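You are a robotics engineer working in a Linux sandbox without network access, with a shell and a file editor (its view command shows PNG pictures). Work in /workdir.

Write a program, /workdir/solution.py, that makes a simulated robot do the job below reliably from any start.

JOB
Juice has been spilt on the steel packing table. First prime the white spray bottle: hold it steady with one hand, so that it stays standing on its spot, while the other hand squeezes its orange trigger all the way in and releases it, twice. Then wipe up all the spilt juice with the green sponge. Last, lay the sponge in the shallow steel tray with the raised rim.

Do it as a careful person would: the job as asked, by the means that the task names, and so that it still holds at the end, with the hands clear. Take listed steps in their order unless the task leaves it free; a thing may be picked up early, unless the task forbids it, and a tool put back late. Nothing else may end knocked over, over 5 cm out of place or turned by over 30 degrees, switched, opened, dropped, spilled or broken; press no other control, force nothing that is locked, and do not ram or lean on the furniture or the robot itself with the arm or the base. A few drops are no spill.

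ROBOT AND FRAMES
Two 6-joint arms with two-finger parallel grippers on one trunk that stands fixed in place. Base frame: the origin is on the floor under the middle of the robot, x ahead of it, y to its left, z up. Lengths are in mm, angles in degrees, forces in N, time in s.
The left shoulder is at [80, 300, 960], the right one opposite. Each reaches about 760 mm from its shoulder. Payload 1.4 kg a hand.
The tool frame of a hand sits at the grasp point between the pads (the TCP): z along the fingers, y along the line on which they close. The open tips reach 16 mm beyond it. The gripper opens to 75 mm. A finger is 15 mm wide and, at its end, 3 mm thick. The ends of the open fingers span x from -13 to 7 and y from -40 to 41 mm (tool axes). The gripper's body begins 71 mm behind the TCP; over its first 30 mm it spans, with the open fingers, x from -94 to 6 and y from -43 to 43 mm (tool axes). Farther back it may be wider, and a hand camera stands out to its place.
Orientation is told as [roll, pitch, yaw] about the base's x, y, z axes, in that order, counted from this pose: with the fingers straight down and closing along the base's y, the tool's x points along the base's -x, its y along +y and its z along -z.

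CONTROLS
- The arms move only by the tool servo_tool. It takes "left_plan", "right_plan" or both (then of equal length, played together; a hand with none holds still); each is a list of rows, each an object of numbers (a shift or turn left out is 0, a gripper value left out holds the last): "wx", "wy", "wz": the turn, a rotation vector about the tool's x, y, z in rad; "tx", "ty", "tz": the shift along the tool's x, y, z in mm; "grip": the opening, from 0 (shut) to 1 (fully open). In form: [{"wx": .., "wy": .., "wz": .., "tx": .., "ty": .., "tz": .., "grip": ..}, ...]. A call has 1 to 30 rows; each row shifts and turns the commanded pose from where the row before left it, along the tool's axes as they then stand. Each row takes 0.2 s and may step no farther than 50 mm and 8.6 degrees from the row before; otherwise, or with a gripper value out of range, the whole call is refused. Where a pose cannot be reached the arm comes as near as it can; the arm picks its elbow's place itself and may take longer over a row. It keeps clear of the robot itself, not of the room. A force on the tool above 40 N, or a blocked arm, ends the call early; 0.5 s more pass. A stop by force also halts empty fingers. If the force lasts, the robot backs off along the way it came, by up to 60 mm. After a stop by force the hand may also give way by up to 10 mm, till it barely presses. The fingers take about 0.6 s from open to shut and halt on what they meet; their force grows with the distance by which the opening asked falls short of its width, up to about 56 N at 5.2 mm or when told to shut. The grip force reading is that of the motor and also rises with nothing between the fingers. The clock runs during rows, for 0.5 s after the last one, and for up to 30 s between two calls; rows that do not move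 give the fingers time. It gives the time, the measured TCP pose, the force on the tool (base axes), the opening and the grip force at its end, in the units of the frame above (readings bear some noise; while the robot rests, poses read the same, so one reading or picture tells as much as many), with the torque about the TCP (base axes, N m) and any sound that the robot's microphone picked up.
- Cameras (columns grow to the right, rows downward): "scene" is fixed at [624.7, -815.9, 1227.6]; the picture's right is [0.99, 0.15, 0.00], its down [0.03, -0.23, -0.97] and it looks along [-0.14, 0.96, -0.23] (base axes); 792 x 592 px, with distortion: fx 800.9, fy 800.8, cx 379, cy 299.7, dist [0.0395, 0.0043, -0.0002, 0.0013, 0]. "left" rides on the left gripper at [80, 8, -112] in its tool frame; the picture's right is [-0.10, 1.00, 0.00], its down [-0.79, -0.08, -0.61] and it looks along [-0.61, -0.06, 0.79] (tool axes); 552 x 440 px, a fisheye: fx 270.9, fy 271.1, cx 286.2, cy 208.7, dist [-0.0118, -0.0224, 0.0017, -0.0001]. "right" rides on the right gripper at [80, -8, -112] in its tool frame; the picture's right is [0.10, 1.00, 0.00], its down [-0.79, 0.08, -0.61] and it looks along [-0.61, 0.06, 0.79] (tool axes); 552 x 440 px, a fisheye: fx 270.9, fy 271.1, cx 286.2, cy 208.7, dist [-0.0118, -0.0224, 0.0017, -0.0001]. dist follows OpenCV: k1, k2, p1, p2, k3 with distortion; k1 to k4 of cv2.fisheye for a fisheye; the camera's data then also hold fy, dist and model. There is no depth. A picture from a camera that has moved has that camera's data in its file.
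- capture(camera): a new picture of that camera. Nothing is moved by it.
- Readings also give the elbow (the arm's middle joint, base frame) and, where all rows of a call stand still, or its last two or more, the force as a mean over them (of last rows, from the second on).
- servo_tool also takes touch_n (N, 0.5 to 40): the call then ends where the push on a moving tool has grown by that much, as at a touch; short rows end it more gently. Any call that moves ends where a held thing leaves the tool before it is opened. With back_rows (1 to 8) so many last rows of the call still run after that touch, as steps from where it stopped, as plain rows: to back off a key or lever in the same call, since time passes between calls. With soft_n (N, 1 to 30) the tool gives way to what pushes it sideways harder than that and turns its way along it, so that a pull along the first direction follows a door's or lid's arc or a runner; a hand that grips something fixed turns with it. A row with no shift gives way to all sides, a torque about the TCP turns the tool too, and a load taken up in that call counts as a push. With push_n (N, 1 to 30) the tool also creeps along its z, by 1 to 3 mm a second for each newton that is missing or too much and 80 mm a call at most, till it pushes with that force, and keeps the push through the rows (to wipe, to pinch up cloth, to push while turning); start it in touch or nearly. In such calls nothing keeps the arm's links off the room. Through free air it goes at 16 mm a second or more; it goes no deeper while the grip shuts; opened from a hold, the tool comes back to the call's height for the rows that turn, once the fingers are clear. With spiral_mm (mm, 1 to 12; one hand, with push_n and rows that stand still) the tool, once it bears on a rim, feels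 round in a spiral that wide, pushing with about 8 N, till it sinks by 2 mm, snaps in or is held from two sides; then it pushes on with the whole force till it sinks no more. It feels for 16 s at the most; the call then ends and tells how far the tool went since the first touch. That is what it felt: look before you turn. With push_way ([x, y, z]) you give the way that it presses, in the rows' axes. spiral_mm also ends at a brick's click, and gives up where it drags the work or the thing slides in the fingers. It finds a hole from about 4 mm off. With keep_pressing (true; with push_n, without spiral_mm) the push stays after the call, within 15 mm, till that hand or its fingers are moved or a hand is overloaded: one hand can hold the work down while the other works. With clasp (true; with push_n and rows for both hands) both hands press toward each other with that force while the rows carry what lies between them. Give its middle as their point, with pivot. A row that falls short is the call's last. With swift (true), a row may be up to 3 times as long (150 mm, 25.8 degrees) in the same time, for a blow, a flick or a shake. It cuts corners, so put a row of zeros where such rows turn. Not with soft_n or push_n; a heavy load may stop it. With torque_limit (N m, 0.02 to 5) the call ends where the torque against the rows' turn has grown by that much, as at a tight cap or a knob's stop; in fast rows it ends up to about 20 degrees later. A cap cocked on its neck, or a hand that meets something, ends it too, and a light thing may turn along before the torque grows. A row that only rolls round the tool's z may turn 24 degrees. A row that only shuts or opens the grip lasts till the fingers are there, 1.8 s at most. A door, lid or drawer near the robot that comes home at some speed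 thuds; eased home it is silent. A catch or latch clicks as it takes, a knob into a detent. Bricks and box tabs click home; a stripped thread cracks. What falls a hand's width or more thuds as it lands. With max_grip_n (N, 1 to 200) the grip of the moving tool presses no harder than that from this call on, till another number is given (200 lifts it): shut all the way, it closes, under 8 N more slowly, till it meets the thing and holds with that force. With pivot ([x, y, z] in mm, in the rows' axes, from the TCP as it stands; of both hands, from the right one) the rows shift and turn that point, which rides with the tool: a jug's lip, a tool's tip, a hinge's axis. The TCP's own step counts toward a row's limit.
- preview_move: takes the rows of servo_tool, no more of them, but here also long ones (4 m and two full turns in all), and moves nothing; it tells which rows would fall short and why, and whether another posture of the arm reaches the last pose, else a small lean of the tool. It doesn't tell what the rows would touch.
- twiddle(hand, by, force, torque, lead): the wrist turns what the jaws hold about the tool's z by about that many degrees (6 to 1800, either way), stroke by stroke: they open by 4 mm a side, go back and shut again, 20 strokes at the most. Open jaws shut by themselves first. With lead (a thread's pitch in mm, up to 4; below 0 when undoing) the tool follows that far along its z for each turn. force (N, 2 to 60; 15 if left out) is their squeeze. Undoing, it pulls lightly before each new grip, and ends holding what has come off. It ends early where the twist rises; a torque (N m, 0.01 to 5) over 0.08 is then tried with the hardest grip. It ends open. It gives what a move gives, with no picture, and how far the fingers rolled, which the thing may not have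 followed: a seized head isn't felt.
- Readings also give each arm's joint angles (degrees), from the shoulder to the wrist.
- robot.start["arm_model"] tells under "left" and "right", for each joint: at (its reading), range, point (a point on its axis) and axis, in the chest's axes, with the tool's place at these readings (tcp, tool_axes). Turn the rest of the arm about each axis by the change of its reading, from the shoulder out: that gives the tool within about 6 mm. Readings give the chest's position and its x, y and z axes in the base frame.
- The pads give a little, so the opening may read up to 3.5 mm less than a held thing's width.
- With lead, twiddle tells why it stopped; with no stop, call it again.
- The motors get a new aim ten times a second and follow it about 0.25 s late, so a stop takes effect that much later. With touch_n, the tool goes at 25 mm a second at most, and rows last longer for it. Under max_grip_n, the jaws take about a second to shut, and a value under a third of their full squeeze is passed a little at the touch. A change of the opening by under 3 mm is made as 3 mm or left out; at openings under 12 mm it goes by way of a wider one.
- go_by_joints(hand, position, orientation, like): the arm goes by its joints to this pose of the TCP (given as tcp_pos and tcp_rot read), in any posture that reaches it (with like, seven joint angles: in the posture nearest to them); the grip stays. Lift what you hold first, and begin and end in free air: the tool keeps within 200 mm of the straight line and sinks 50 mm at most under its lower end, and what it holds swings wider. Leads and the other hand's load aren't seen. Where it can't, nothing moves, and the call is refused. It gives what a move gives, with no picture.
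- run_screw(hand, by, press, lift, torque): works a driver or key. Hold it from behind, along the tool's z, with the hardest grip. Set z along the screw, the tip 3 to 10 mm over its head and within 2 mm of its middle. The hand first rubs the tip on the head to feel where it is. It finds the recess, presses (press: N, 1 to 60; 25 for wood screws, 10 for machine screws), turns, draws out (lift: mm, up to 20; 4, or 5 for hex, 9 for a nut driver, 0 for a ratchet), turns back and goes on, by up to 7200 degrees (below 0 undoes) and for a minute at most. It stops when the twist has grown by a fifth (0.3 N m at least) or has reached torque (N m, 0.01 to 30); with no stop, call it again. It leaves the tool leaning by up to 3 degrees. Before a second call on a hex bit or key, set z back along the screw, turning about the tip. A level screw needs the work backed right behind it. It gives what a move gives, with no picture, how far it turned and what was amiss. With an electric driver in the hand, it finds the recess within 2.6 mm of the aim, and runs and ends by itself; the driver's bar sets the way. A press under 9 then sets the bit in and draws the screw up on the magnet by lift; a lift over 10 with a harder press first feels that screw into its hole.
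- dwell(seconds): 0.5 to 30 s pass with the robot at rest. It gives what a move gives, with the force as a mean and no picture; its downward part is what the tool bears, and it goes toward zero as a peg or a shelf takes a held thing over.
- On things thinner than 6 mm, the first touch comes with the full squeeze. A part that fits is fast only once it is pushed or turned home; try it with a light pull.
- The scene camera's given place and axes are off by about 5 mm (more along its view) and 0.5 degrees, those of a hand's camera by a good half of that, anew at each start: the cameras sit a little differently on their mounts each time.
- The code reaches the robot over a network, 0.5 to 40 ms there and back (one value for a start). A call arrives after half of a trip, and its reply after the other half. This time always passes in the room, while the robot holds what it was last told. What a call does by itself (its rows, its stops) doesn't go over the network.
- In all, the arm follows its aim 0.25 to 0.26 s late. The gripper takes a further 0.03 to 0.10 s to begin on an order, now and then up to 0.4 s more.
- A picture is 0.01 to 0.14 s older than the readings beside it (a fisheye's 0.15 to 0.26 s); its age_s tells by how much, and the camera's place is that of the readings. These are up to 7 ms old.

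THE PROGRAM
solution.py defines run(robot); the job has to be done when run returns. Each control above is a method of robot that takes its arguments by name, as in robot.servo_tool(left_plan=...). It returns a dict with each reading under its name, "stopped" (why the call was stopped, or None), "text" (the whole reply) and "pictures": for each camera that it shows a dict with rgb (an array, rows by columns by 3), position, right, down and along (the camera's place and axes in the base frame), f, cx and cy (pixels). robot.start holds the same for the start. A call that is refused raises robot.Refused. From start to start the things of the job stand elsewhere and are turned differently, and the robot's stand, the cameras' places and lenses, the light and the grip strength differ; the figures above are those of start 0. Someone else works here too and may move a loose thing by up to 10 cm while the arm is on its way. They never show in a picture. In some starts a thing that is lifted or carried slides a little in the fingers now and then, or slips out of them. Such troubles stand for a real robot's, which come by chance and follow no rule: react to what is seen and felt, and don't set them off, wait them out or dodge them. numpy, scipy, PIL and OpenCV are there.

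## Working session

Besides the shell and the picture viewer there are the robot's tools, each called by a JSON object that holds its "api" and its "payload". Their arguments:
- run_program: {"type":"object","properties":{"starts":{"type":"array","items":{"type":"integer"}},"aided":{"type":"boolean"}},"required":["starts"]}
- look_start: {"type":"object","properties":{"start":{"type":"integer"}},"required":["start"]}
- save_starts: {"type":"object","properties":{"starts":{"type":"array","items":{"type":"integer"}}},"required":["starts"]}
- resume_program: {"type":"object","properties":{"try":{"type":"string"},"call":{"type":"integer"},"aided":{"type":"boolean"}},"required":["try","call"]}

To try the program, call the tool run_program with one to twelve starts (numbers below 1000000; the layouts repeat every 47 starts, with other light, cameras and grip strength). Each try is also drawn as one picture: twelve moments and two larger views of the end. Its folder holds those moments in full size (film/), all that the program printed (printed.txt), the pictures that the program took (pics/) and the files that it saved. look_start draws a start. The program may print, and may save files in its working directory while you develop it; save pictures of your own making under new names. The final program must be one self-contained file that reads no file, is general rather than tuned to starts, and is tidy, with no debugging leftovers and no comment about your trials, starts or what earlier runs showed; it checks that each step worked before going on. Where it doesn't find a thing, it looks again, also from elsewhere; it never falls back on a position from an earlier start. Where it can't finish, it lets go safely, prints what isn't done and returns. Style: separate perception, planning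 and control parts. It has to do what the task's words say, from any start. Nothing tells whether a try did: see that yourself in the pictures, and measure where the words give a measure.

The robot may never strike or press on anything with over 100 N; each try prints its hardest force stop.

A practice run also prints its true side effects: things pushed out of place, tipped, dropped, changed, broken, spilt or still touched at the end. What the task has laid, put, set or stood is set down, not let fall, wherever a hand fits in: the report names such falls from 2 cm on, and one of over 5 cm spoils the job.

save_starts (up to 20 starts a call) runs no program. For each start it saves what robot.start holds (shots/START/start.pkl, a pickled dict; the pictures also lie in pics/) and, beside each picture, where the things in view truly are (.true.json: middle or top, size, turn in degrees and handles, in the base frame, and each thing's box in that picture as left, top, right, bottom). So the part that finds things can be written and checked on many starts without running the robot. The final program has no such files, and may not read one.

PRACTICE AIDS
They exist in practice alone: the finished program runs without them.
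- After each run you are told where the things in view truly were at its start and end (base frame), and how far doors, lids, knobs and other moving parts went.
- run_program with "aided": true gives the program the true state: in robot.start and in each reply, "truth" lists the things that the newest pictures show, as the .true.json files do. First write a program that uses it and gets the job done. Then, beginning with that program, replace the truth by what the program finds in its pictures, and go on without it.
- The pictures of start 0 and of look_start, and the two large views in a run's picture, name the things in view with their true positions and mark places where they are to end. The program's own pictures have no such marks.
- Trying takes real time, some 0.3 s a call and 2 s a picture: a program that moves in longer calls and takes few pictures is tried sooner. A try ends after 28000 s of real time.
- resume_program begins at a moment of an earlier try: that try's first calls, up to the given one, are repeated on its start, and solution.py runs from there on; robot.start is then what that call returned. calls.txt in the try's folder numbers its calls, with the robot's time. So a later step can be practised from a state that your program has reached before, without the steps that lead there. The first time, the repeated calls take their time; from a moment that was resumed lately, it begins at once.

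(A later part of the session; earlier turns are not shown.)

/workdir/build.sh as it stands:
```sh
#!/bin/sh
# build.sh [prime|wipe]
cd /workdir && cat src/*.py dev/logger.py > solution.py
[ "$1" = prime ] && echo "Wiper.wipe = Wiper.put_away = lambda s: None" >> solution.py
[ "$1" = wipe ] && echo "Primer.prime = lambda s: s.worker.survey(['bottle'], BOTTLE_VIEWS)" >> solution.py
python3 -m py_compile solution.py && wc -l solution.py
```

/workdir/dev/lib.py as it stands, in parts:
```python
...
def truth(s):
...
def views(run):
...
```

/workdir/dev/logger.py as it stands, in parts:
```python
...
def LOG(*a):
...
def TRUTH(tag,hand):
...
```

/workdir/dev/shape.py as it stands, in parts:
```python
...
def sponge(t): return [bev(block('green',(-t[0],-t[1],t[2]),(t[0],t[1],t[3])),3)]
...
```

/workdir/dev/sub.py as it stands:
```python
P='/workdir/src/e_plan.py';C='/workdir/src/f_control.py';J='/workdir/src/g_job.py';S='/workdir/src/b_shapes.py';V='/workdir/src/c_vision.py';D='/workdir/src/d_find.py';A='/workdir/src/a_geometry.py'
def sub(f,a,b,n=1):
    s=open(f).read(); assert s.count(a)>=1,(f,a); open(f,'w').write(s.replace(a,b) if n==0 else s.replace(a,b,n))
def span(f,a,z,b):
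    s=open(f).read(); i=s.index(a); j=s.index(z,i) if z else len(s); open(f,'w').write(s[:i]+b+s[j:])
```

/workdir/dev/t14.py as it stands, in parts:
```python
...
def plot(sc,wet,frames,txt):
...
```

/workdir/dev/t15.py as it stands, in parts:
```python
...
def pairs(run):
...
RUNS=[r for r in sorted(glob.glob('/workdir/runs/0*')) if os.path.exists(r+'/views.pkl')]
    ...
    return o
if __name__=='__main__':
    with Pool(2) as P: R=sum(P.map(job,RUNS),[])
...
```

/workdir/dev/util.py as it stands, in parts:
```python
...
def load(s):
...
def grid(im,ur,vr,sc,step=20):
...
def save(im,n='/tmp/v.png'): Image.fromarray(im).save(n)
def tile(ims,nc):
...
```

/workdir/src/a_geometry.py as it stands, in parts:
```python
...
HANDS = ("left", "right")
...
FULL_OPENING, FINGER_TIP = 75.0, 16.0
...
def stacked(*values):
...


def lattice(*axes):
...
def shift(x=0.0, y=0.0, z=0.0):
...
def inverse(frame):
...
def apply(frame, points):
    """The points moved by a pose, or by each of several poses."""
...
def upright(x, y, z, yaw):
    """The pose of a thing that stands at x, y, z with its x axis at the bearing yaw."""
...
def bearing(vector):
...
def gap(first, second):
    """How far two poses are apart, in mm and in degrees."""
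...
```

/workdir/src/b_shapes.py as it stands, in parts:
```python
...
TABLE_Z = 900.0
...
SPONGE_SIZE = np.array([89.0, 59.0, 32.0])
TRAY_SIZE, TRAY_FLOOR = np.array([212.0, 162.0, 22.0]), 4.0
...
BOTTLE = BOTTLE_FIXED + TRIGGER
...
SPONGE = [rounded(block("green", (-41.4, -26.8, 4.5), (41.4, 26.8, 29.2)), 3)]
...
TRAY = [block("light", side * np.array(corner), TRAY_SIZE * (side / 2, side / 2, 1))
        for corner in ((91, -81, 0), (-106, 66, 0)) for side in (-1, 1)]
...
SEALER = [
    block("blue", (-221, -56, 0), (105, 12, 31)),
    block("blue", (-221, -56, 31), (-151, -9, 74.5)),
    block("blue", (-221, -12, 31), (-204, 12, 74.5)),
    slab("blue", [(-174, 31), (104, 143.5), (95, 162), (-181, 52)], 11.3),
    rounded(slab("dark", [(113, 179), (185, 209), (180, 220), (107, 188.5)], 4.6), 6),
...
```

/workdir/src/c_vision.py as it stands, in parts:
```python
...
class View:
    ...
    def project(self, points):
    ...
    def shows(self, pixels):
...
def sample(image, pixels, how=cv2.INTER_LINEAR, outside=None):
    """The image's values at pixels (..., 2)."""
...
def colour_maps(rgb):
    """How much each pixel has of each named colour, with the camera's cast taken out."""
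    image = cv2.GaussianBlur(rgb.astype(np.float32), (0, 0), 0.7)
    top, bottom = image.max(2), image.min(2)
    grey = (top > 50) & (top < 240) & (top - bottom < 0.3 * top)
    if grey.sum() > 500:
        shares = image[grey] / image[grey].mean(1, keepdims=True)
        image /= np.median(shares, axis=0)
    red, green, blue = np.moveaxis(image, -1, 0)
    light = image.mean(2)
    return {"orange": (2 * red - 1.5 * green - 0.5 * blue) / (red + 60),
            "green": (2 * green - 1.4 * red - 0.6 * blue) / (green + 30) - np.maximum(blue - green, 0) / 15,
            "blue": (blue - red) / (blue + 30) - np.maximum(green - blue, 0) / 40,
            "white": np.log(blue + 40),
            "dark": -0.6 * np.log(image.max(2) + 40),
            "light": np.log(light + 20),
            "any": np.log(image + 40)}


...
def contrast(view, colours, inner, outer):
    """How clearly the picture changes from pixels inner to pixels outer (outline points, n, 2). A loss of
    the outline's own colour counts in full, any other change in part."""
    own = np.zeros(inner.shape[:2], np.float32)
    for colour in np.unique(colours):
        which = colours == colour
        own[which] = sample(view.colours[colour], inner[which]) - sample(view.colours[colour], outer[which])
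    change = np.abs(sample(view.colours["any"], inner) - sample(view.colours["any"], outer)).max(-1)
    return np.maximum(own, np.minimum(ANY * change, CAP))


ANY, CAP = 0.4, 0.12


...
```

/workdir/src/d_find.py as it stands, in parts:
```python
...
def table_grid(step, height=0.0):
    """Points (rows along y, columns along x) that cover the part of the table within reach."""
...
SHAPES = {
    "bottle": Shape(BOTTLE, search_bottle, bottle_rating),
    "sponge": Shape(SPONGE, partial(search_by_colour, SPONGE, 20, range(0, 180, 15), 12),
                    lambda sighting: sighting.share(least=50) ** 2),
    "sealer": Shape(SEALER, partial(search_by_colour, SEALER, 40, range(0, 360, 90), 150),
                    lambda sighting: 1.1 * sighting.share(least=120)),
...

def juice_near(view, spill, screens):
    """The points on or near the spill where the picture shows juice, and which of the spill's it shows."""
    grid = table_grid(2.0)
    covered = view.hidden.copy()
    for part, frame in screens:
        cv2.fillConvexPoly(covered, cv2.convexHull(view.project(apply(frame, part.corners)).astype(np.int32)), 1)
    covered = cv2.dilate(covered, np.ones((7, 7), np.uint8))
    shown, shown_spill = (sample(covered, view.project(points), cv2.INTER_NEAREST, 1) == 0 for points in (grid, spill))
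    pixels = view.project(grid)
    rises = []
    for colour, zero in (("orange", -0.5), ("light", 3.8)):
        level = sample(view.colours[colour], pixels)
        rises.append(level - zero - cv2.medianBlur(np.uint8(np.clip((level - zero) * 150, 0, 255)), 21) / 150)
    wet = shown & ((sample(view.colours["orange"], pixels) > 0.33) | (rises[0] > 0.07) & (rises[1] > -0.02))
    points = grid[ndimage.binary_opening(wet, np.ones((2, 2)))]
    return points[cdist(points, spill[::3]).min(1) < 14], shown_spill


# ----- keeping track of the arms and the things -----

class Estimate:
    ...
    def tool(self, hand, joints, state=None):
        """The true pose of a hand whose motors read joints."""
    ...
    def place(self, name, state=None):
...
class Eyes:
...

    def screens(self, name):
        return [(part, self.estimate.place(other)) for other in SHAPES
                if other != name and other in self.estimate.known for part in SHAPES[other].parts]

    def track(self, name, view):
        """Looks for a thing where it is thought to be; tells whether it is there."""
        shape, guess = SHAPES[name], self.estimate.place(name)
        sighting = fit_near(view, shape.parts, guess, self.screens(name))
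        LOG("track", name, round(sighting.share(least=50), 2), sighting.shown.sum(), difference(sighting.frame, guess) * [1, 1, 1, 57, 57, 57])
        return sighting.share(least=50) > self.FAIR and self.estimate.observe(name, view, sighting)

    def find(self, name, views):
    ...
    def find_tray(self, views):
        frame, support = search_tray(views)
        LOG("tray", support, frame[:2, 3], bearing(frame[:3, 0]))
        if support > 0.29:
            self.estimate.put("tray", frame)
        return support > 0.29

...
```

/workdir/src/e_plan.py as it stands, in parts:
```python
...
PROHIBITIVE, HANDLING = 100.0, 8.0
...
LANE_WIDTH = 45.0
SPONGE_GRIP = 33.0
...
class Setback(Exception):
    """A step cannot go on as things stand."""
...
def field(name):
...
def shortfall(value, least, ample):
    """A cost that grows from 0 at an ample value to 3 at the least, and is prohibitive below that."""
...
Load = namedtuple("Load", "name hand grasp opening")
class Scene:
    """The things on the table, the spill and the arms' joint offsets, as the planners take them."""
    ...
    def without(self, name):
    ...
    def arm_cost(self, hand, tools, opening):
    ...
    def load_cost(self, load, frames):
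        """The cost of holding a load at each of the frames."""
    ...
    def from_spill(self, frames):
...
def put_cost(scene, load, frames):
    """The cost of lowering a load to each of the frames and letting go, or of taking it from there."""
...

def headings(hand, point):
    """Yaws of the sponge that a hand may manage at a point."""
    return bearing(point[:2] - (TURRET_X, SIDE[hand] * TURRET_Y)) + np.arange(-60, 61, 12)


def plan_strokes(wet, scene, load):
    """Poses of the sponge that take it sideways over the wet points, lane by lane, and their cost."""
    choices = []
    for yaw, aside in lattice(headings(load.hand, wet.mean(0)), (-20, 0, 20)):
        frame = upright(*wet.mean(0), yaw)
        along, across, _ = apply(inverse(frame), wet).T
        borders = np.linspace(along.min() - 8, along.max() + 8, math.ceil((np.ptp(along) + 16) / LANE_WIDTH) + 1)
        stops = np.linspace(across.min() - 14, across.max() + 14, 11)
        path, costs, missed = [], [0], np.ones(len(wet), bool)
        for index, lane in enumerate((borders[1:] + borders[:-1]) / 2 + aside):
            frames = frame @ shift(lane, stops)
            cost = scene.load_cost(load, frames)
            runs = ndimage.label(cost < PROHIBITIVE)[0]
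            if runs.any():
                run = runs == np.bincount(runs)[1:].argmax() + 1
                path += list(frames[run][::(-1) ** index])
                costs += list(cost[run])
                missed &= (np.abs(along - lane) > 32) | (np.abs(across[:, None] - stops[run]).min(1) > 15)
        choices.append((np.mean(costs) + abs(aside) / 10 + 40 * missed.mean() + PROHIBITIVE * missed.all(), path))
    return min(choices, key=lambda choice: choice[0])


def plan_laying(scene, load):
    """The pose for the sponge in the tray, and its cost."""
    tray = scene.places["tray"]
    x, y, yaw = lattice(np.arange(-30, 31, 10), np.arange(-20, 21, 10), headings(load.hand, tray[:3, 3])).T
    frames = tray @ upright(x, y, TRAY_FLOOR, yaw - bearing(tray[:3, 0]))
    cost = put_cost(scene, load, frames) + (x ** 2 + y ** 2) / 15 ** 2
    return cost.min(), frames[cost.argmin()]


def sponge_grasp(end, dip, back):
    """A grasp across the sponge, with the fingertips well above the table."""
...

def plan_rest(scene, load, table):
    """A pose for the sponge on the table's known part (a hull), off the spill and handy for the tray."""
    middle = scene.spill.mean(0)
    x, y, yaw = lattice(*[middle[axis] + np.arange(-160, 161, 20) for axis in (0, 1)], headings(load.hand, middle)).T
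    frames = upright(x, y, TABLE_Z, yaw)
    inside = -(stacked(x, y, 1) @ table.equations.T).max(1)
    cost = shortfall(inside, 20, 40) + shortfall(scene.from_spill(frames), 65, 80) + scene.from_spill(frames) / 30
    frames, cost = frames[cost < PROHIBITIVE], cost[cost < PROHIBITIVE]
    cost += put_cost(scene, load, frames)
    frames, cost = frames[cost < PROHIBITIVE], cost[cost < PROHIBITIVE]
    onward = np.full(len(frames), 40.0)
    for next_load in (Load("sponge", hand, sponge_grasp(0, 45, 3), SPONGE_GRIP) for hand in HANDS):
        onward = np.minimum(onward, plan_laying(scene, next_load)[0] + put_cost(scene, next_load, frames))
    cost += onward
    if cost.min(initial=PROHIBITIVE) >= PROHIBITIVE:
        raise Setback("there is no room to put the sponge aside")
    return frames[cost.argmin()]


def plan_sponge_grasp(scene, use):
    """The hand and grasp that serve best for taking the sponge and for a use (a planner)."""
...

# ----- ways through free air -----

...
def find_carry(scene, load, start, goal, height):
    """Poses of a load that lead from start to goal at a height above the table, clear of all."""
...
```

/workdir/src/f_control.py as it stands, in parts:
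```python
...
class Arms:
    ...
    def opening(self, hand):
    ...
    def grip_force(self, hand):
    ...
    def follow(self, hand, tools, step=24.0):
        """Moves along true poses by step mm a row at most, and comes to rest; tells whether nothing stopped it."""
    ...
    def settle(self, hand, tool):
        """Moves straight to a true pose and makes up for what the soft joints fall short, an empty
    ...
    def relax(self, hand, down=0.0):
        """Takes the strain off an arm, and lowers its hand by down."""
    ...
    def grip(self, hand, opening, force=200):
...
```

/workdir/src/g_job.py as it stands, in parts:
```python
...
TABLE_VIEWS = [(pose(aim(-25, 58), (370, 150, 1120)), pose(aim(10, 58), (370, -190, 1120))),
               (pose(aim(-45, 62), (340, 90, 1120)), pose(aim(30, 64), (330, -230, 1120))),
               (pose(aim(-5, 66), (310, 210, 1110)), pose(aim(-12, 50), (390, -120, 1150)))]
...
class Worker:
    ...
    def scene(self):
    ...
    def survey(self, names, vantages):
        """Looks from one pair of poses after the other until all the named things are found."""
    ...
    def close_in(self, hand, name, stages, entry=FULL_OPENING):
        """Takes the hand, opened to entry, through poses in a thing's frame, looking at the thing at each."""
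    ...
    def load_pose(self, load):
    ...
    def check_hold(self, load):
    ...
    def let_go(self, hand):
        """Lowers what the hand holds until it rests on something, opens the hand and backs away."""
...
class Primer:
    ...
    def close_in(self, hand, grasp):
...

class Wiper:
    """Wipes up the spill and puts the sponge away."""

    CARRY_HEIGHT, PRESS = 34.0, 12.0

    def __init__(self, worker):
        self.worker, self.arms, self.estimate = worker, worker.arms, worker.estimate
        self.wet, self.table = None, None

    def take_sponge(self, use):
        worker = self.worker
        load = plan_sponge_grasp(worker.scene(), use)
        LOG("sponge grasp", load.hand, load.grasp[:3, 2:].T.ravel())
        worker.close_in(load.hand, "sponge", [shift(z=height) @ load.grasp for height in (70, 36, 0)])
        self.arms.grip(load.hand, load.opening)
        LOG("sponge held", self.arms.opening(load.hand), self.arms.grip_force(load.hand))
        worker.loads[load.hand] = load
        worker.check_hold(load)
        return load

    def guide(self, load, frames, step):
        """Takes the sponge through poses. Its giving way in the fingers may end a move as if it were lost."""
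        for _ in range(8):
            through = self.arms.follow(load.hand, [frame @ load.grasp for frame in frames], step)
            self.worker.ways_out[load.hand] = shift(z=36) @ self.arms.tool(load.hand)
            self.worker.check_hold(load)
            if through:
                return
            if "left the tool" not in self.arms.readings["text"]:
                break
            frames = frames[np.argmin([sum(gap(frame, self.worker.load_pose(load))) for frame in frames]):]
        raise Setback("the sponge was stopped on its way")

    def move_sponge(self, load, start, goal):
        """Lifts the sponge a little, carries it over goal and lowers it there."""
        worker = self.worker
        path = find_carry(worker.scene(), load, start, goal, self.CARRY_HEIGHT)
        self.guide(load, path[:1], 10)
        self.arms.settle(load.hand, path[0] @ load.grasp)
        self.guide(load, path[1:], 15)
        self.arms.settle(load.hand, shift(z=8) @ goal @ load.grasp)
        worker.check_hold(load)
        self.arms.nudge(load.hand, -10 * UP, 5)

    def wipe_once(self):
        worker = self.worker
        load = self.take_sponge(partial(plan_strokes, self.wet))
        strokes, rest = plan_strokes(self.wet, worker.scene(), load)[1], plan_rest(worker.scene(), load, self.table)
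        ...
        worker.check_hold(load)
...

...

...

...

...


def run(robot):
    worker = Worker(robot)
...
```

```bash
cd /workdir/dev && export OMP_NUM_THREADS=1 OPENBLAS_NUM_THREADS=1; sed -i 's/support > 0.29/support > 0.3/' ../src/d_find.py; cat > t20.py <<'E'
from t15 import *
def job(run):
    ps=pairs(run);o=[]
    if len(ps)<3:return o
    for p in ps[2:][:1]+ps[3:][-1:]:
        r=[]
        for v in p:
            sp=v.d['spill'];grid=table_grid(2.);near=(cKDTree(sp).query(grid.reshape(-1,3))[0]<12).reshape(grid.shape[:2])
            P=ps[min(ps.index(p)+1,len(ps)-1)][0].places if p is not ps[-1] else {}
            cov=v.hidden.copy()
            if P:cv2.fillConvexPoly(cov,cv2.convexHull(v.project(apply(P['sponge'],SPONGE[0].corners)).astype(np.int32)),1)
            px=v.project(grid);near&=sample(cv2.dilate(cov,np.ones((13,13),np.uint8)),px,cv2.INTER_NEAREST,1)==0
            A=sample(v.colours['any'],px);
            for ch in (sample(v.colours['orange'],px),A[...,0],A[...,0]-.5*A[...,2]):
                d=ndimage.gaussian_filter(ch,.7)-ndimage.gaussian_filter(ch,3.5);s=1.48*np.median(np.abs(d[near]));r.append('%3d/%4.1f'%(d[near].max()*1000,d[near].max()/s))
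            r.append('|')
        o.append('%s %d '%(run[14:],p[0].call)+' '.join(r))
    return o
if __name__=='__main__':
    with Pool(2) as P:
        for o in sum(P.map(job,RUNS),[]):print(o)
E
python3 t20.py
```

```text
011_start29 84 102/ 2.1 122/ 2.0 104/ 1.8 |  95/ 1.8  89/ 2.6 103/ 2.1 |
011_start29 88 101/ 2.1 123/ 2.1 104/ 1.8 |  91/ 1.7  90/ 2.7  99/ 2.1 |
012_start0 109 100/ 2.0 140/ 2.2 121/ 1.9 |  78/ 2.0  58/ 2.3  72/ 2.0 |
012_start0 183  15/ 3.2  13/ 3.2  11/ 4.0 |  10/ 3.0  11/ 2.9   7/ 2.9 |
012_start10 113  16/ 3.1  17/ 3.5  10/ 3.4 |  16/ 2.9  18/ 3.9  13/ 4.4 |
012_start10 143  16/ 3.0  18/ 3.5  10/ 3.1 |  14/ 2.7  17/ 3.4  10/ 3.2 |
012_start29 133   8/ 3.2   8/ 2.8   6/ 3.3 |   7/ 3.6   9/ 2.7   5/ 3.3 |
012_start29 168   9/ 3.2   8/ 3.8   7/ 4.9 |  11/ 5.5   9/ 2.7   5/ 3.0 |
013_start143 175  11/ 2.6  11/ 2.9   7/ 2.7 |  10/ 3.4  10/ 3.3   6/ 3.3 |
013_start143 204  10/ 2.8  13/ 3.5   7/ 3.0 |  12/ 4.2  10/ 3.8   5/ 3.3 |
013_start146 231 105/20.1 129/28.4 115/33.6 | 108/13.4 115/13.2 103/17.3 |
013_start146 297 110/17.6 138/30.6 122/39.7 | 104/12.4 106/13.9 104/19.8 |
013_start147 120  95/ 2.1 117/ 2.3 107/ 2.0 |  83/ 2.1  73/ 2.0  79/ 1.9 |
013_start147 188  14/ 2.9  13/ 3.1   9/ 3.1 |  27/ 3.3  22/ 3.3  16/ 3.8 |
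013_start150 213  27/ 3.0  24/ 2.6  17/ 2.8 |  63/ 9.4  61/ 7.3  35/ 6.9 |
013_start150 246  27/ 3.5  26/ 3.4  19/ 4.1 |  21/ 3.4  20/ 3.0  14/ 3.6 |
013_start152 137  42/13.3  12/ 3.8  12/ 5.7 |  17/ 3.7  21/ 4.2  10/ 3.1 |
013_start152 161   8/ 3.0  15/ 5.1   7/ 4.2 |  15/ 2.9  16/ 3.3  10/ 3.4 |
013_start160 195   7/ 2.6   6/ 3.2   4/ 2.4 |   9/ 2.5  24/ 6.6  14/ 6.0 |
013_start160 226   7/ 2.8   6/ 3.1   4/ 3.4 |  12/ 3.8  13/ 4.2   9/ 3.9 |
018_start49 113   9/ 2.8   8/ 2.8   7/ 2.9 |  19/ 3.4  17/ 3.0  11/ 2.9 |
018_start49 140   8/ 3.2   7/ 3.0   6/ 3.4 |  20/ 3.6  18/ 3.2  11/ 3.3 |
018_start53 197  17/ 3.7  18/ 4.2  11/ 4.0 |  19/ 4.2  15/ 3.3   8/ 2.9 |
018_start53 232  15/ 3.3  16/ 3.6   9/ 3.3 |  15/ 3.3  14/ 3.5   7/ 2.9 |
018_start55 155  19/ 3.7  15/ 3.1   9/ 3.4 |  14/ 2.6  16/ 3.5  11/ 3.7 |
018_start55 184  15/ 3.4  15/ 3.2   9/ 3.4 |  17/ 3.7  14/ 2.8   8/ 2.8 |
018_start58 210  17/ 3.1  22/ 3.8  11/ 3.2 |  19/ 3.5  30/ 5.4  14/ 3.8 |
018_start58 243  16/ 3.2  15/ 3.2  10/ 3.3 |  17/ 3.3  21/ 3.9  10/ 2.9 |
018_start64 181  15/ 3.0  15/ 3.4   9/ 2.9 |  13/ 4.2  12/ 2.9   8/ 3.1 |
018_start64 215  15/ 3.4  14/ 3.3   8/ 2.8 |  11/ 3.2  13/ 3.1   8/ 3.0 |
018_start67 122  20/ 3.2  19/ 3.2  15/ 3.8 |   8/ 3.4   8/ 3.9   7/ 4.8 |
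018_start67 152  25/ 4.3  17/ 2.9  11/ 3.1 |   6/ 3.0   8/ 3.5   6/ 4.3 |
018_start79 136  10/ 2.8  10/ 3.2   7/ 2.8 |   9/ 2.6  16/ 4.2   8/ 4.1 |
018_start79 171  10/ 3.5  16/ 5.5   6/ 3.3 |  14/ 3.7  15/ 4.4   9/ 4.3 |
018_start85 221  10/ 3.5  11/ 3.7   5/ 2.8 |   6/ 3.2   8/ 3.8   5/ 4.2 |
018_start85 250  10/ 3.5   8/ 2.9   7/ 3.6 |   6/ 3.0   8/ 3.9   4/ 3.3 |
018_start92 129  10/ 3.5   9/ 3.8   6/ 3.3 |  20/ 2.7  19/ 3.0  12/ 2.9 |
018_start92 158   8/ 2.9  11/ 4.2   5/ 3.8 |  20/ 3.0  24/ 3.2  14/ 3.2 |
018_start93 206  42/11.5  69/17.8  51/22.1 |  48/10.6  77/18.3  62/21.6 |
018_start93 237  28/ 7.6  70/19.3  48/24.6 |  50/12.6  72/16.7  61/24.0 |
```

```bash
cd /workdir/dev && export OMP_NUM_THREADS=1 OPENBLAS_NUM_THREADS=1; python3 - <<'E'
from sub import *
span(D,'def juice_near(','# ----- keeping track','''def juice_near(view, spill, screens):
    """The points on or near the spill where the picture shows juice, and which of the spill's it shows.
    Drops and smears are told by being yellower than the steel round them."""
    covered = view.hidden.copy()
    for part, frame in screens:
        cv2.fillConvexPoly(covered, cv2.convexHull(view.project(apply(frame, part.corners)).astype(np.int32)), 1)
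    covered = cv2.dilate(covered, np.ones((11, 11), np.uint8))
    grid = table_grid(2.0)
    shown, shown_spill = (sample(covered, view.project(points), cv2.INTER_NEAREST, 1) == 0 for points in (grid, spill))
    orange, yellow = (sample(view.colours[colour], view.project(grid)) for colour in ("orange", "yellow"))
    rise = ndimage.gaussian_filter(yellow, 0.7) - ndimage.median_filter(yellow, 17)
    points = grid[shown & ((orange > 0.33) | (rise > 0.036))]
    return points[cKDTree(spill).query(points)[0] < 12], shown_spill


''')
sub(V,'''            "white": np.log(blue + 40),''','''            "yellow": np.log(red + 40) - 0.5 * np.log(blue + 40),
            "white": np.log(blue + 40),''')
sub(V,"np.minimum(ANY * change, CAP))\n\n\nANY, CAP = 0.4, 0.12\n","np.minimum(0.4 * change, 0.12))\n")
span(P,'def plan_strokes(','def plan_laying','''def plan_strokes(wet, scene, load):
    """Poses of the sponge that take it sideways over the wet points, lane by lane, and their cost. Lanes
    are cut short where something is in the way; each point should get well under the sponge."""
    choices = [(PROHIBITIVE, [])]
    for yaw, aside in lattice(headings(load.hand, wet.mean(0)), (-20, 0, 20)):
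        frame = upright(*wet.mean(0), yaw)
        spots = apply(inverse(frame), wet[::1 + len(wet) // 500])[:, :2]
        (near, right), (far, left) = spots.min(0) - (8, 16), spots.max(0) + (8, 16)
        borders = np.linspace(near, far, math.ceil((far - near) / LANE_WIDTH) + 1)
        path, costs = [], []
        for index, lane in enumerate((borders[1:] + borders[:-1]) / 2 + aside):
            stops = stacked(lane, np.linspace(right, left, 19)[::(-1) ** index])
            cost = scene.load_cost(load, frame @ shift(*stops.T))
            runs = ndimage.label(cost < PROHIBITIVE)[0]
            if runs.any():
                longest = runs == np.bincount(runs)[1:].argmax() + 1
                path += list(stops[longest])
                costs += list(cost[longest])
        if path:
            cover = (SPONGE_SIZE[:2] / 2 - np.abs(spots[:, None] - path)).min(2).max(1)
            cost = np.mean(costs) + abs(aside) / 10 + (np.clip(24 - cover.min(), 0, 30) / 5) ** 2 + 40 * np.mean(cover < 8)
            choices.append((cost, list(frame @ shift(*np.transpose(path)))))
    return min(choices, key=lambda choice: choice[0])


''')
sub(P,"np.arange(-60, 61, 12)","np.arange(-60, 61, 10)")
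E
cat > t20.py <<'E'
from t15 import *
def job(run):
    ps=pairs(run);o=[]
    for i,p in enumerate(ps):
        if i<2:continue
        P=ps[i+1][0].places if i+1<len(ps) else {'tray':p[0].places['tray']}
        scr=[(q,P[n]) for n,S in(('tray',TRAY),('sponge',SPONGE),('bottle',BOTTLE)) if n in P for q in S]
        o.append([len(juice_near(v,v.d['spill'],scr)[0]) for v in p])
    return '%s %s'%(run[14:],o) if o else ''
if __name__=='__main__':
    with Pool(2) as P: print('\n'.join(filter(None,P.map(job,RUNS))))
E
python3 t20.py
cat > t9.py <<'E'
from lib import *
from t14 import plot
import time
from multiprocessing import Pool
v=views('018_start79')[-1];SP=v.d['spill']-v.places['sealer'][:3,3]
def d(l): return '%s dip%d b%d'%(l.hand[0],round(-np.degrees(np.arcsin(l.grasp[2,2]))),abs(l.grasp[0,3]))
def job(s):
    G=truth(s);sp=G['sealer'][:3,3]+SP;sc=Scene(G,{h:np.zeros(6) for h in HANDS},sp);t=time.time();o=str(s);im=None
    H=ConvexHull(np.vstack([apply(G[n],p.corners) for n,S in[('bottle',BOTTLE),('sponge',SPONGE),('sealer',SEALER[:3]),('tray',TRAY)] for p in S])[:,:2])
    try:
        l=plan_sponge_grasp(sc,partial(plan_strokes,sp));c,st=plan_strokes(sp,sc,l);o+=' %s strokes %.1f %d'%(d(l),c,bearing(st[0][:3,0]));im=plot(sc,sp,st,str(s))
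        find_carry(sc,l,G['sponge'],st[0],34)
        r=plan_rest(sc,l,H);o+=' rest %s %d'%((r-G['sealer'])[:2,3].astype(int),bearing(r[:3,0]));find_carry(sc,l,st[0],r,34);G['sponge']=r
        l=plan_sponge_grasp(sc,plan_laying);c,F=plan_laying(sc,l);o+=' %s lay %.1f'%(d(l),c);find_carry(sc,l,r,F,34)
    except Setback as e: o+=' !!'+str(e)
    return o+' %.0fs'%(time.time()-t),im
if __name__=='__main__':
  for n in ('bottle','sponge','sealer','tray'):field(n)
  with Pool(2) as P: R=P.map(job,[int(a) for a in sys.argv[1:]] or range(47))
  for o,_ in R:print(o)
  save(tile([cv2.resize(i,(190,190),interpolation=cv2.INTER_AREA) for _,i in R if i is not None],8))
E
time python3 t9.py
```

```text
011_start29 [[1571, 1409], [1564, 1410], [1568, 1400]]
012_start0 [[1319, 1317], [0, 0], [0, 0], [0, 0]]
012_start10 [[0, 0], [0, 0], [0, 0]]
012_start29 [[0, 0], [0, 0], [0, 0]]
013_start143 [[0, 0], [0, 0], [0, 0]]
013_start146 [[0, 0], [12, 0], [13, 0], [0, 0], [0, 0]]
013_start147 [[1525, 1394], [0, 0], [0, 0], [0, 0]]
013_start150 [[0, 0], [0, 0], [0, 0], [0, 0]]
013_start152 [[0, 0], [0, 0], [0, 0]]
013_start160 [[0, 0], [0, 0], [0, 0]]
018_start49 [[0, 0], [0, 0], [0, 0]]
018_start53 [[0, 0], [0, 0], [0, 0]]
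018_start55 [[0, 0], [0, 0], [0, 0]]
018_start58 [[0, 0], [13, 0], [0, 0]]
018_start64 [[0, 0], [0, 0], [0, 0]]
018_start67 [[0, 0], [0, 0], [0, 0]]
018_start79 [[0, 0], [0, 0], [0, 0]]
018_start85 [[0, 0], [0, 0], [0, 0]]
018_start92 [[0, 0], [0, 0], [0, 0]]
018_start93 [[22, 16], [23, 17], [22, 5]]
0 l dip45 b3 strokes 0.1 -37 rest [-284   20] 12 r dip45 b3 lay 0.2 7s
1 l dip45 b3 strokes 0.6 -31 rest [-244   60] 28 r dip45 b3 lay 0.2 8s
2 r dip50 b3 strokes 0.4 14 rest [-244   60] 24 r dip50 b3 lay 0.1 8s
3 l dip50 b3 strokes 0.1 -34 rest [-244   60] 5 r dip45 b3 lay 0.2 8s
4 l dip50 b3 strokes 0.4 10 rest [-244   60] 30 r dip45 b3 lay 0.0 6s
5 l dip41 b13 strokes 3.2 -15 rest [-304  -19] 14 r dip50 b3 lay 0.1 4s
6 l dip45 b3 strokes 0.6 -31 rest [-244   60] 28 r dip45 b3 lay 0.0 8s
7 l dip50 b3 strokes 0.2 -24 rest [-244   60] 5 r dip45 b3 lay 0.2 8s
8 l dip57 b3 strokes 0.0 -29 rest [-244   60] 30 r dip45 b3 lay 0.2 6s
9 r dip41 b13 strokes 1.7 2 rest [-284   20] 12 r dip50 b3 lay 0.1 5s
10 l dip57 b3 strokes 0.1 -29 rest [-244   60] 30 r dip45 b3 lay 0.2 7s
11 l dip45 b3 strokes 0.7 -31 rest [-244   60] 28 r dip45 b3 lay 0.0 7s
12 l dip57 b3 strokes 0.2 -27 rest [-244   60] -7 r dip45 b3 lay 0.0 9s
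13 r dip41 b23 strokes 1.4 26 rest [-284   40] 26 r dip45 b13 lay 1.3 6s
14 l dip45 b3 strokes 0.4 -7 rest [-284   20] 12 r dip45 b3 lay 0.2 7s
15 r dip45 b13 strokes 0.6 8 rest [-244   60] 38 r dip45 b3 lay 0.0 7s
16 l dip45 b3 strokes 1.3 -31 rest [-264   60] 18 r dip45 b3 lay 0.2 7s
17 r dip50 b3 strokes 0.4 4 rest [-244   60] 24 r dip50 b3 lay 0.1 7s
18 r dip50 b3 strokes 0.1 24 rest [-244   60] 24 r dip50 b3 lay 0.1 7s
19 r dip41 b23 strokes 1.5 16 rest [-284   20] 56 r dip45 b3 lay 0.2 5s
20 l dip45 b13 strokes 0.7 -21 rest [-244   60] 28 r dip45 b3 lay 0.0 6s
21 r dip45 b13 strokes 2.0 -1 rest [-244   60] 38 r dip45 b3 lay 0.0 6s
22 l dip45 b3 strokes 0.6 -31 rest [-244   60] 28 r dip45 b3 lay 0.2 8s
23 l dip50 b3 strokes 2.0 -4 rest [-244   60] 5 r dip45 b3 lay 0.0 10s
24 l dip45 b3 strokes 0.6 -31 rest [-244   60] 28 r dip45 b3 lay 0.1 8s
25 l dip50 b3 strokes 0.4 -14 rest [-244   60] 5 r dip45 b3 lay 0.0 10s
26 l dip45 b23 strokes 5.7 -29 rest [-284   20] 10 r dip45 b3 lay 0.0 7s
27 l dip45 b3 strokes 1.2 -9 rest [-244   60] 30 r dip45 b3 lay 0.0 10s
28 l dip50 b3 strokes 0.2 -14 rest [-244   60] 5 r dip45 b3 lay 0.2 11s
29 r dip57 b3 strokes 0.1 26 rest [-244   60] 16 r dip57 b3 lay 0.0 12s
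30 l dip45 b23 strokes 0.8 -25 rest [-284   20] 34 r dip41 b3 lay 1.0 4s
31 r dip50 b3 strokes 0.1 24 rest [-244   60] 24 r dip50 b3 lay 0.1 6s
32 r dip50 b3 strokes 0.4 4 rest [-244   60] 24 r dip50 b3 lay 0.0 9s
33 l dip41 b23 strokes 7.3 -19 rest [-304  -19] -9 r dip50 b3 lay 0.1 7s
34 l dip50 b3 strokes 0.6 -27 rest [-284   40] 32 r dip45 b3 lay 0.2 7s
35 r dip45 b13 strokes 0.4 18 rest [-244   60] 38 r dip45 b3 lay 0.0 9s
36 r dip57 b3 strokes 0.0 16 rest [-244   60] 16 r dip57 b3 lay 0.1 12s
37 r dip50 b3 strokes 0.6 4 rest [-244   60] 24 r dip50 b3 lay 0.6 9s
38 l dip50 b3 strokes 0.0 -34 rest [-244   60] 5 r dip45 b3 lay 0.2 10s
39 l dip50 b3 strokes 0.5 -27 rest [-284   40] 32 r dip45 b3 lay 0.2 7s
40 l dip50 b3 strokes 0.1 -24 rest [-304  -79] -34 r dip57 b3 lay 0.0 11s
41 l dip45 b3 strokes 0.2 -17 rest [-284   20] 12 r dip45 b3 lay 0.1 7s
42 l dip45 b3 strokes 0.6 -31 rest [-244   60] 28 r dip45 b3 lay 0.2 9s
43 r dip50 b3 strokes 0.1 24 rest [-244   60] 24 r dip50 b3 lay 0.1 7s
44 l dip45 b3 strokes 0.6 -31 rest [-304  -79] -31 r dip57 b3 lay 0.0 7s
45 l dip45 b3 strokes 1.1 -31 rest [-244   60] 28 r dip45 b3 lay 0.1 7s
46 l dip45 b13 strokes 0.9 -21 rest [-244   60] 28 r dip45 b3 lay 0.2 6s
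real	3m6.274s
user	5m57.054s
sys	0m0.511s
```

```bash
cd /workdir/dev && export OMP_NUM_THREADS=1 OPENBLAS_NUM_THREADS=1; cp /tmp/v.png /tmp/strokes.png; cat > t21.py <<'E'
from t15 import *
ims=[]
for run,i in(('013_start146',2),('018_start58',2),('018_start58',3)):
  ps=pairs('/workdir/runs/'+run);p=ps[i];P=ps[i+1][0].places
  scr=[(q,P[n]) for n,S in(('tray',TRAY),('sponge',SPONGE),('bottle',BOTTLE)) if n in P for q in S]
  for v in p:
    im=cv2.resize(v.rgb,None,fx=3,fy=3,interpolation=cv2.INTER_CUBIC);sp=v.d['spill'];j,sh=juice_near(v,sp,scr);print(len(sp),sh.mean(),len(j))
    for q,f in scr:cv2.polylines(im,[cv2.convexHull((3*v.project(apply(f,q.corners))).astype(np.int32))],True,(0,255,255))
    cv2.polylines(im,[cv2.convexHull((3*v.project(sp)).astype(np.int32))],True,(255,0,255))
    for q in j:cv2.circle(im,tuple(map(int,3*v.project(q))),1,(255,0,0))
    c=(3*v.project(sp.mean(0))).astype(int);ims.append(im[max(c[1]-170,0):c[1]+170,max(c[0]-200,0):c[0]+200][::-1,::-1])
save(tile(ims,3))
E
python3 t21.py
```

```text
1342 0.53725782414307 0
1342 0.4314456035767511 0
1304 0.7308282208588958 0
1304 1.0 0
1304 1.0 13
1304 1.0 0
```

View /tmp/v.png

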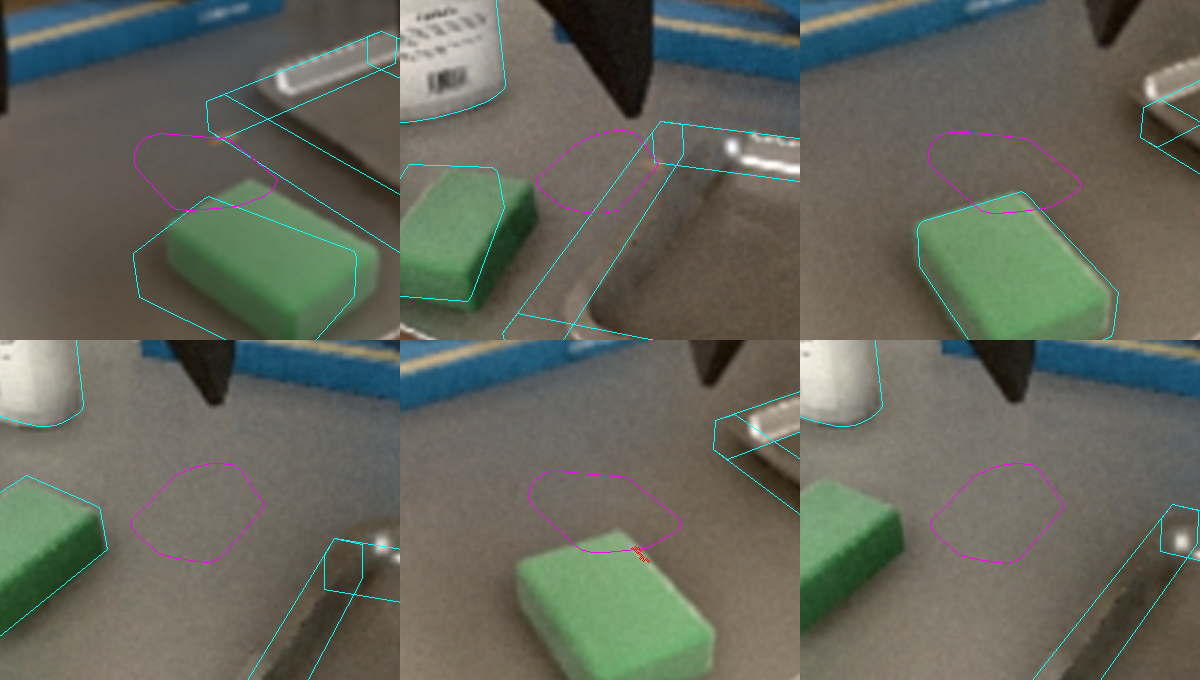

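```bash
cd /workdir/dev && export OMP_NUM_THREADS=1 OPENBLAS_NUM_THREADS=1; python3 - <<'E'
from sub import *
sub(P,'''    """The pose for the sponge in the tray, and its cost."""''','''    """The cost of laying the sponge in the tray, and the pose for it there."""''')
sub(P,"    return cost.min(), frames[cost.argmin()]\n\n\ndef sponge_grasp","    return cheapest(cost, frames)\n\n\ndef sponge_grasp")
sub(P,'''def headings(hand, point):''','''def cheapest(cost, frames):
    return cost.min(initial=PROHIBITIVE), list(frames[np.argsort(cost)[:1]])


def headings(hand, point):''')
sub(P,'''    """Poses of the sponge that take it sideways over the wet points, lane by lane, and their cost. Lanes
    are cut short where something is in the way; each point should get well under the sponge."""''','''    """The cost of taking the sponge sideways over the wet points, lane by lane, and its poses on the way.
    Lanes are cut short where something is in the way; each point should get well under the sponge."""''')
span(P,'def plan_rest(','# ----- ways through','''def plan_rest(table, scene, load):
    """The cost of putting the sponge aside, and a pose for it on the table's known part (a hull) that is
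    off the spill and from which a hand can take it to the tray."""
    middle = scene.spill.mean(0)
    x, y, yaw = lattice(*[middle[axis] + np.arange(-160, 161, 20) for axis in (0, 1)], headings(load.hand, middle)).T
    frames = upright(x, y, TABLE_Z, yaw)
    inside = -(stacked(x, y, 1) @ table.equations.T).max(1)
    cost = shortfall(inside, 20, 40) + shortfall(scene.from_spill(frames), 65, 80) + scene.from_spill(frames) / 30
    frames, cost = frames[cost < PROHIBITIVE], cost[cost < PROHIBITIVE]
    cost += put_cost(scene, load, frames)
    frames, cost = frames[cost < PROHIBITIVE], cost[cost < PROHIBITIVE]
    onward = np.full(len(frames), 40.0)
    for next_load in (Load("sponge", hand, sponge_grasp(0, 45, 3), SPONGE_GRIP) for hand in HANDS):
        onward = np.minimum(onward, plan_laying(scene, next_load)[0] + put_cost(scene, next_load, frames))
    return cheapest(cost + onward, frames)


def poses_for(use, scene, load):
    """The sponge's poses for a use, which is one of the planners above."""
    cost, frames = use(scene, load)
    if cost >= PROHIBITIVE:
        raise Setback("there is no room for the sponge")
    return frames


def plan_sponge_grasp(scene, use, height):
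    """The hand and grasp that serve best for taking the sponge, carrying it at height and using it."""
    start, choices = scene.places["sponge"], []
    for hand in HANDS:
        for end, dip, back in lattice((0, 180), (41, 45, 50, 57, 65), (3, 13, 23)):
            load = Load("sponge", hand, sponge_grasp(end, dip, back), SPONGE_GRIP)
            tools = shift(z=[0, 35, 70]) @ start @ load.grasp
            cost = scene.without("sponge").arm_cost(hand, tools, FULL_OPENING).max()
            if cost < PROHIBITIVE:
                more, frames = use(scene, load)
                choices.append((cost + more + (back / 12) ** 2 + ((dip - 60) / 15) ** 2, load, frames))
    for cost, load, frames in sorted(choices, key=lambda choice: choice[0]):
        with suppress(Setback):
            if cost < PROHIBITIVE and find_carry(scene, load, start, frames[0], height):
                return load
    raise Setback("no hand can take the sponge to where it is needed")


''')
span(J,'class Wiper:','def run(robot)','''class Wiper:
    """Wipes up the spill and puts the sponge away."""

    OVER_TABLE, OVER_RIM, PRESS = 17.0, TRAY_SIZE[2] + 13, 12.0

    def __init__(self, worker):
        self.worker, self.arms, self.estimate = worker, worker.arms, worker.estimate
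        self.table = None

    def take_sponge(self, load):
        LOG("sponge grasp", load.hand, load.grasp[:3, 2:].T.ravel())
        self.worker.close_in(load.hand, "sponge", shift(z=[70, 36, 0]) @ load.grasp)
        self.arms.grip(load.hand, load.opening)
        LOG("sponge held", self.arms.opening(load.hand), self.arms.grip_force(load.hand))
        self.worker.loads[load.hand] = load
        self.worker.check_hold(load)

    def guide(self, load, frames, step):
        """Takes the sponge through poses. Its giving way in the fingers may end a move as if it were lost."""
        for _ in range(8):
            through = self.arms.follow(load.hand, [frame @ load.grasp for frame in frames], step)
            self.worker.ways_out[load.hand] = shift(z=TABLE_Z + 95 - self.arms.tool(load.hand)[2, 3]) @ self.arms.tool(load.hand)
            self.worker.check_hold(load)
            if through:
                return
            if "left the tool" not in self.arms.readings["text"]:
                break
            frames = frames[np.argmin([sum(gap(frame, self.worker.load_pose(load))) for frame in frames]):]
        raise Setback("the sponge was stopped on its way")

    def move_sponge(self, load, start, goal, height):
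        """Lifts the sponge to height, carries it over goal and lowers it there."""
        path = find_carry(self.worker.scene(), load, start, goal, height)
        self.guide(load, path[:1], 10)
        self.arms.settle(load.hand, path[0] @ load.grasp)
        TRUTH("sponge lifted", load.hand)
        self.guide(load, path[1:], 15)
        self.arms.settle(load.hand, path[-1] @ load.grasp)
        TRUTH("sponge over", load.hand)
        self.guide(load, [shift(z=-2) @ goal], 5)

    def wipe_once(self, wet):
        worker, use = self.worker, partial(plan_strokes, wet)
        load = plan_sponge_grasp(worker.scene(), use, self.OVER_TABLE)
        self.take_sponge(load)
        strokes = poses_for(use, worker.scene(), load)
        rest, = poses_for(partial(plan_rest, self.table), worker.scene(), load)
        self.move_sponge(load, self.estimate.place("sponge"), strokes[0], self.OVER_TABLE)
        self.guide(load, [shift(z=-self.PRESS) @ worker.load_pose(load)], 6)
        sunk = shift(z=worker.load_pose(load)[2, 3] - TABLE_Z)
        LOG("pressed", sunk[2, 3], self.arms.readings[load.hand + "_ft_force"], len(strokes))
        self.guide(load, [sunk @ frame for frame in strokes + strokes[::-1]], 10)
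        LOG("wiped", worker.load_pose(load)[:3, 3] - strokes[0][:3, 3], self.arms.readings[load.hand + "_ft_force"], self.arms.grip_force(load.hand))
        self.arms.relax(load.hand)
        self.move_sponge(load, strokes[0], rest, self.OVER_TABLE)
        worker.let_go(load.hand)

    def look_over(self):
        """Finds sponge and tray anew. The table is taken to reach at least as far as the things on it."""
        views = self.worker.survey(["sponge", "tray"], TABLE_VIEWS)
        if self.table is None:
            corners = [apply(frame, part.corners) for part, frame in self.worker.eyes.screens("spill")
                       if part.corners[:, 2].min() < 5]
            self.table = ConvexHull(np.vstack(corners + [self.worker.eyes.spill])[:, :2])
        return views

    def wipe(self):
        wet = self.worker.eyes.juice(self.look_over())
        if len(wet):
            self.wipe_once(wet)
            if len(self.worker.eyes.juice(self.look_over())):
                raise Setback("some juice is left")

    def sponge_in_tray(self):
        self.look_over()
        corners = apply(inverse(self.estimate.place("tray")) @ self.estimate.place("sponge"), SPONGE[0].corners)
        return (np.abs(corners[:, :2]) < TRAY_SIZE[:2] / 2 - 10).all()

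    def put_away(self):
        """Lays the sponge in the tray; if no hand gets from the one to the other, it is brought nearer."""
        if self.sponge_in_tray():
            return
        use, height = plan_laying, self.OVER_RIM
        try:
            load = plan_sponge_grasp(self.worker.scene(), use, height)
        except Setback:
            use = partial(plan_rest, self.table)
            load = plan_sponge_grasp(self.worker.scene(), use, height)
        self.take_sponge(load)
        self.move_sponge(load, self.estimate.place("sponge"), *poses_for(use, self.worker.scene(), load), height)
        self.worker.let_go(load.hand)
        if not self.sponge_in_tray():
            raise Setback("the sponge does not lie in the tray")


''')
sub(D,'''    def screens(self, name):
        return [(part, self.estimate.place(other)) for other in SHAPES
                if other != name and other in self.estimate.known for part in SHAPES[other].parts]
''','''    def screens(self, name):
        """The parts, with their poses, of all that may hide a thing."""
        return [(part, self.estimate.place(other)) for other in sorted(self.estimate.known - {name})
                for part in (TRAY if other == "tray" else SHAPES[other].parts)]

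    def juice(self, views):
        """The points where the pictures show juice, and those of the spill that they do not show."""
        wet, shown = zip(*(juice_near(view, self.spill, self.screens("spill")) for view in views))
        LOG("inspect", [len(j) for j in wet], [round(s.mean(), 2) for s in shown], (~np.any(shown, 0)).sum())
        return np.vstack([*wet, self.spill[~np.any(shown, 0)]])
''')
E
cd .. && ./build.sh
```

```text
1961 solution.py
```

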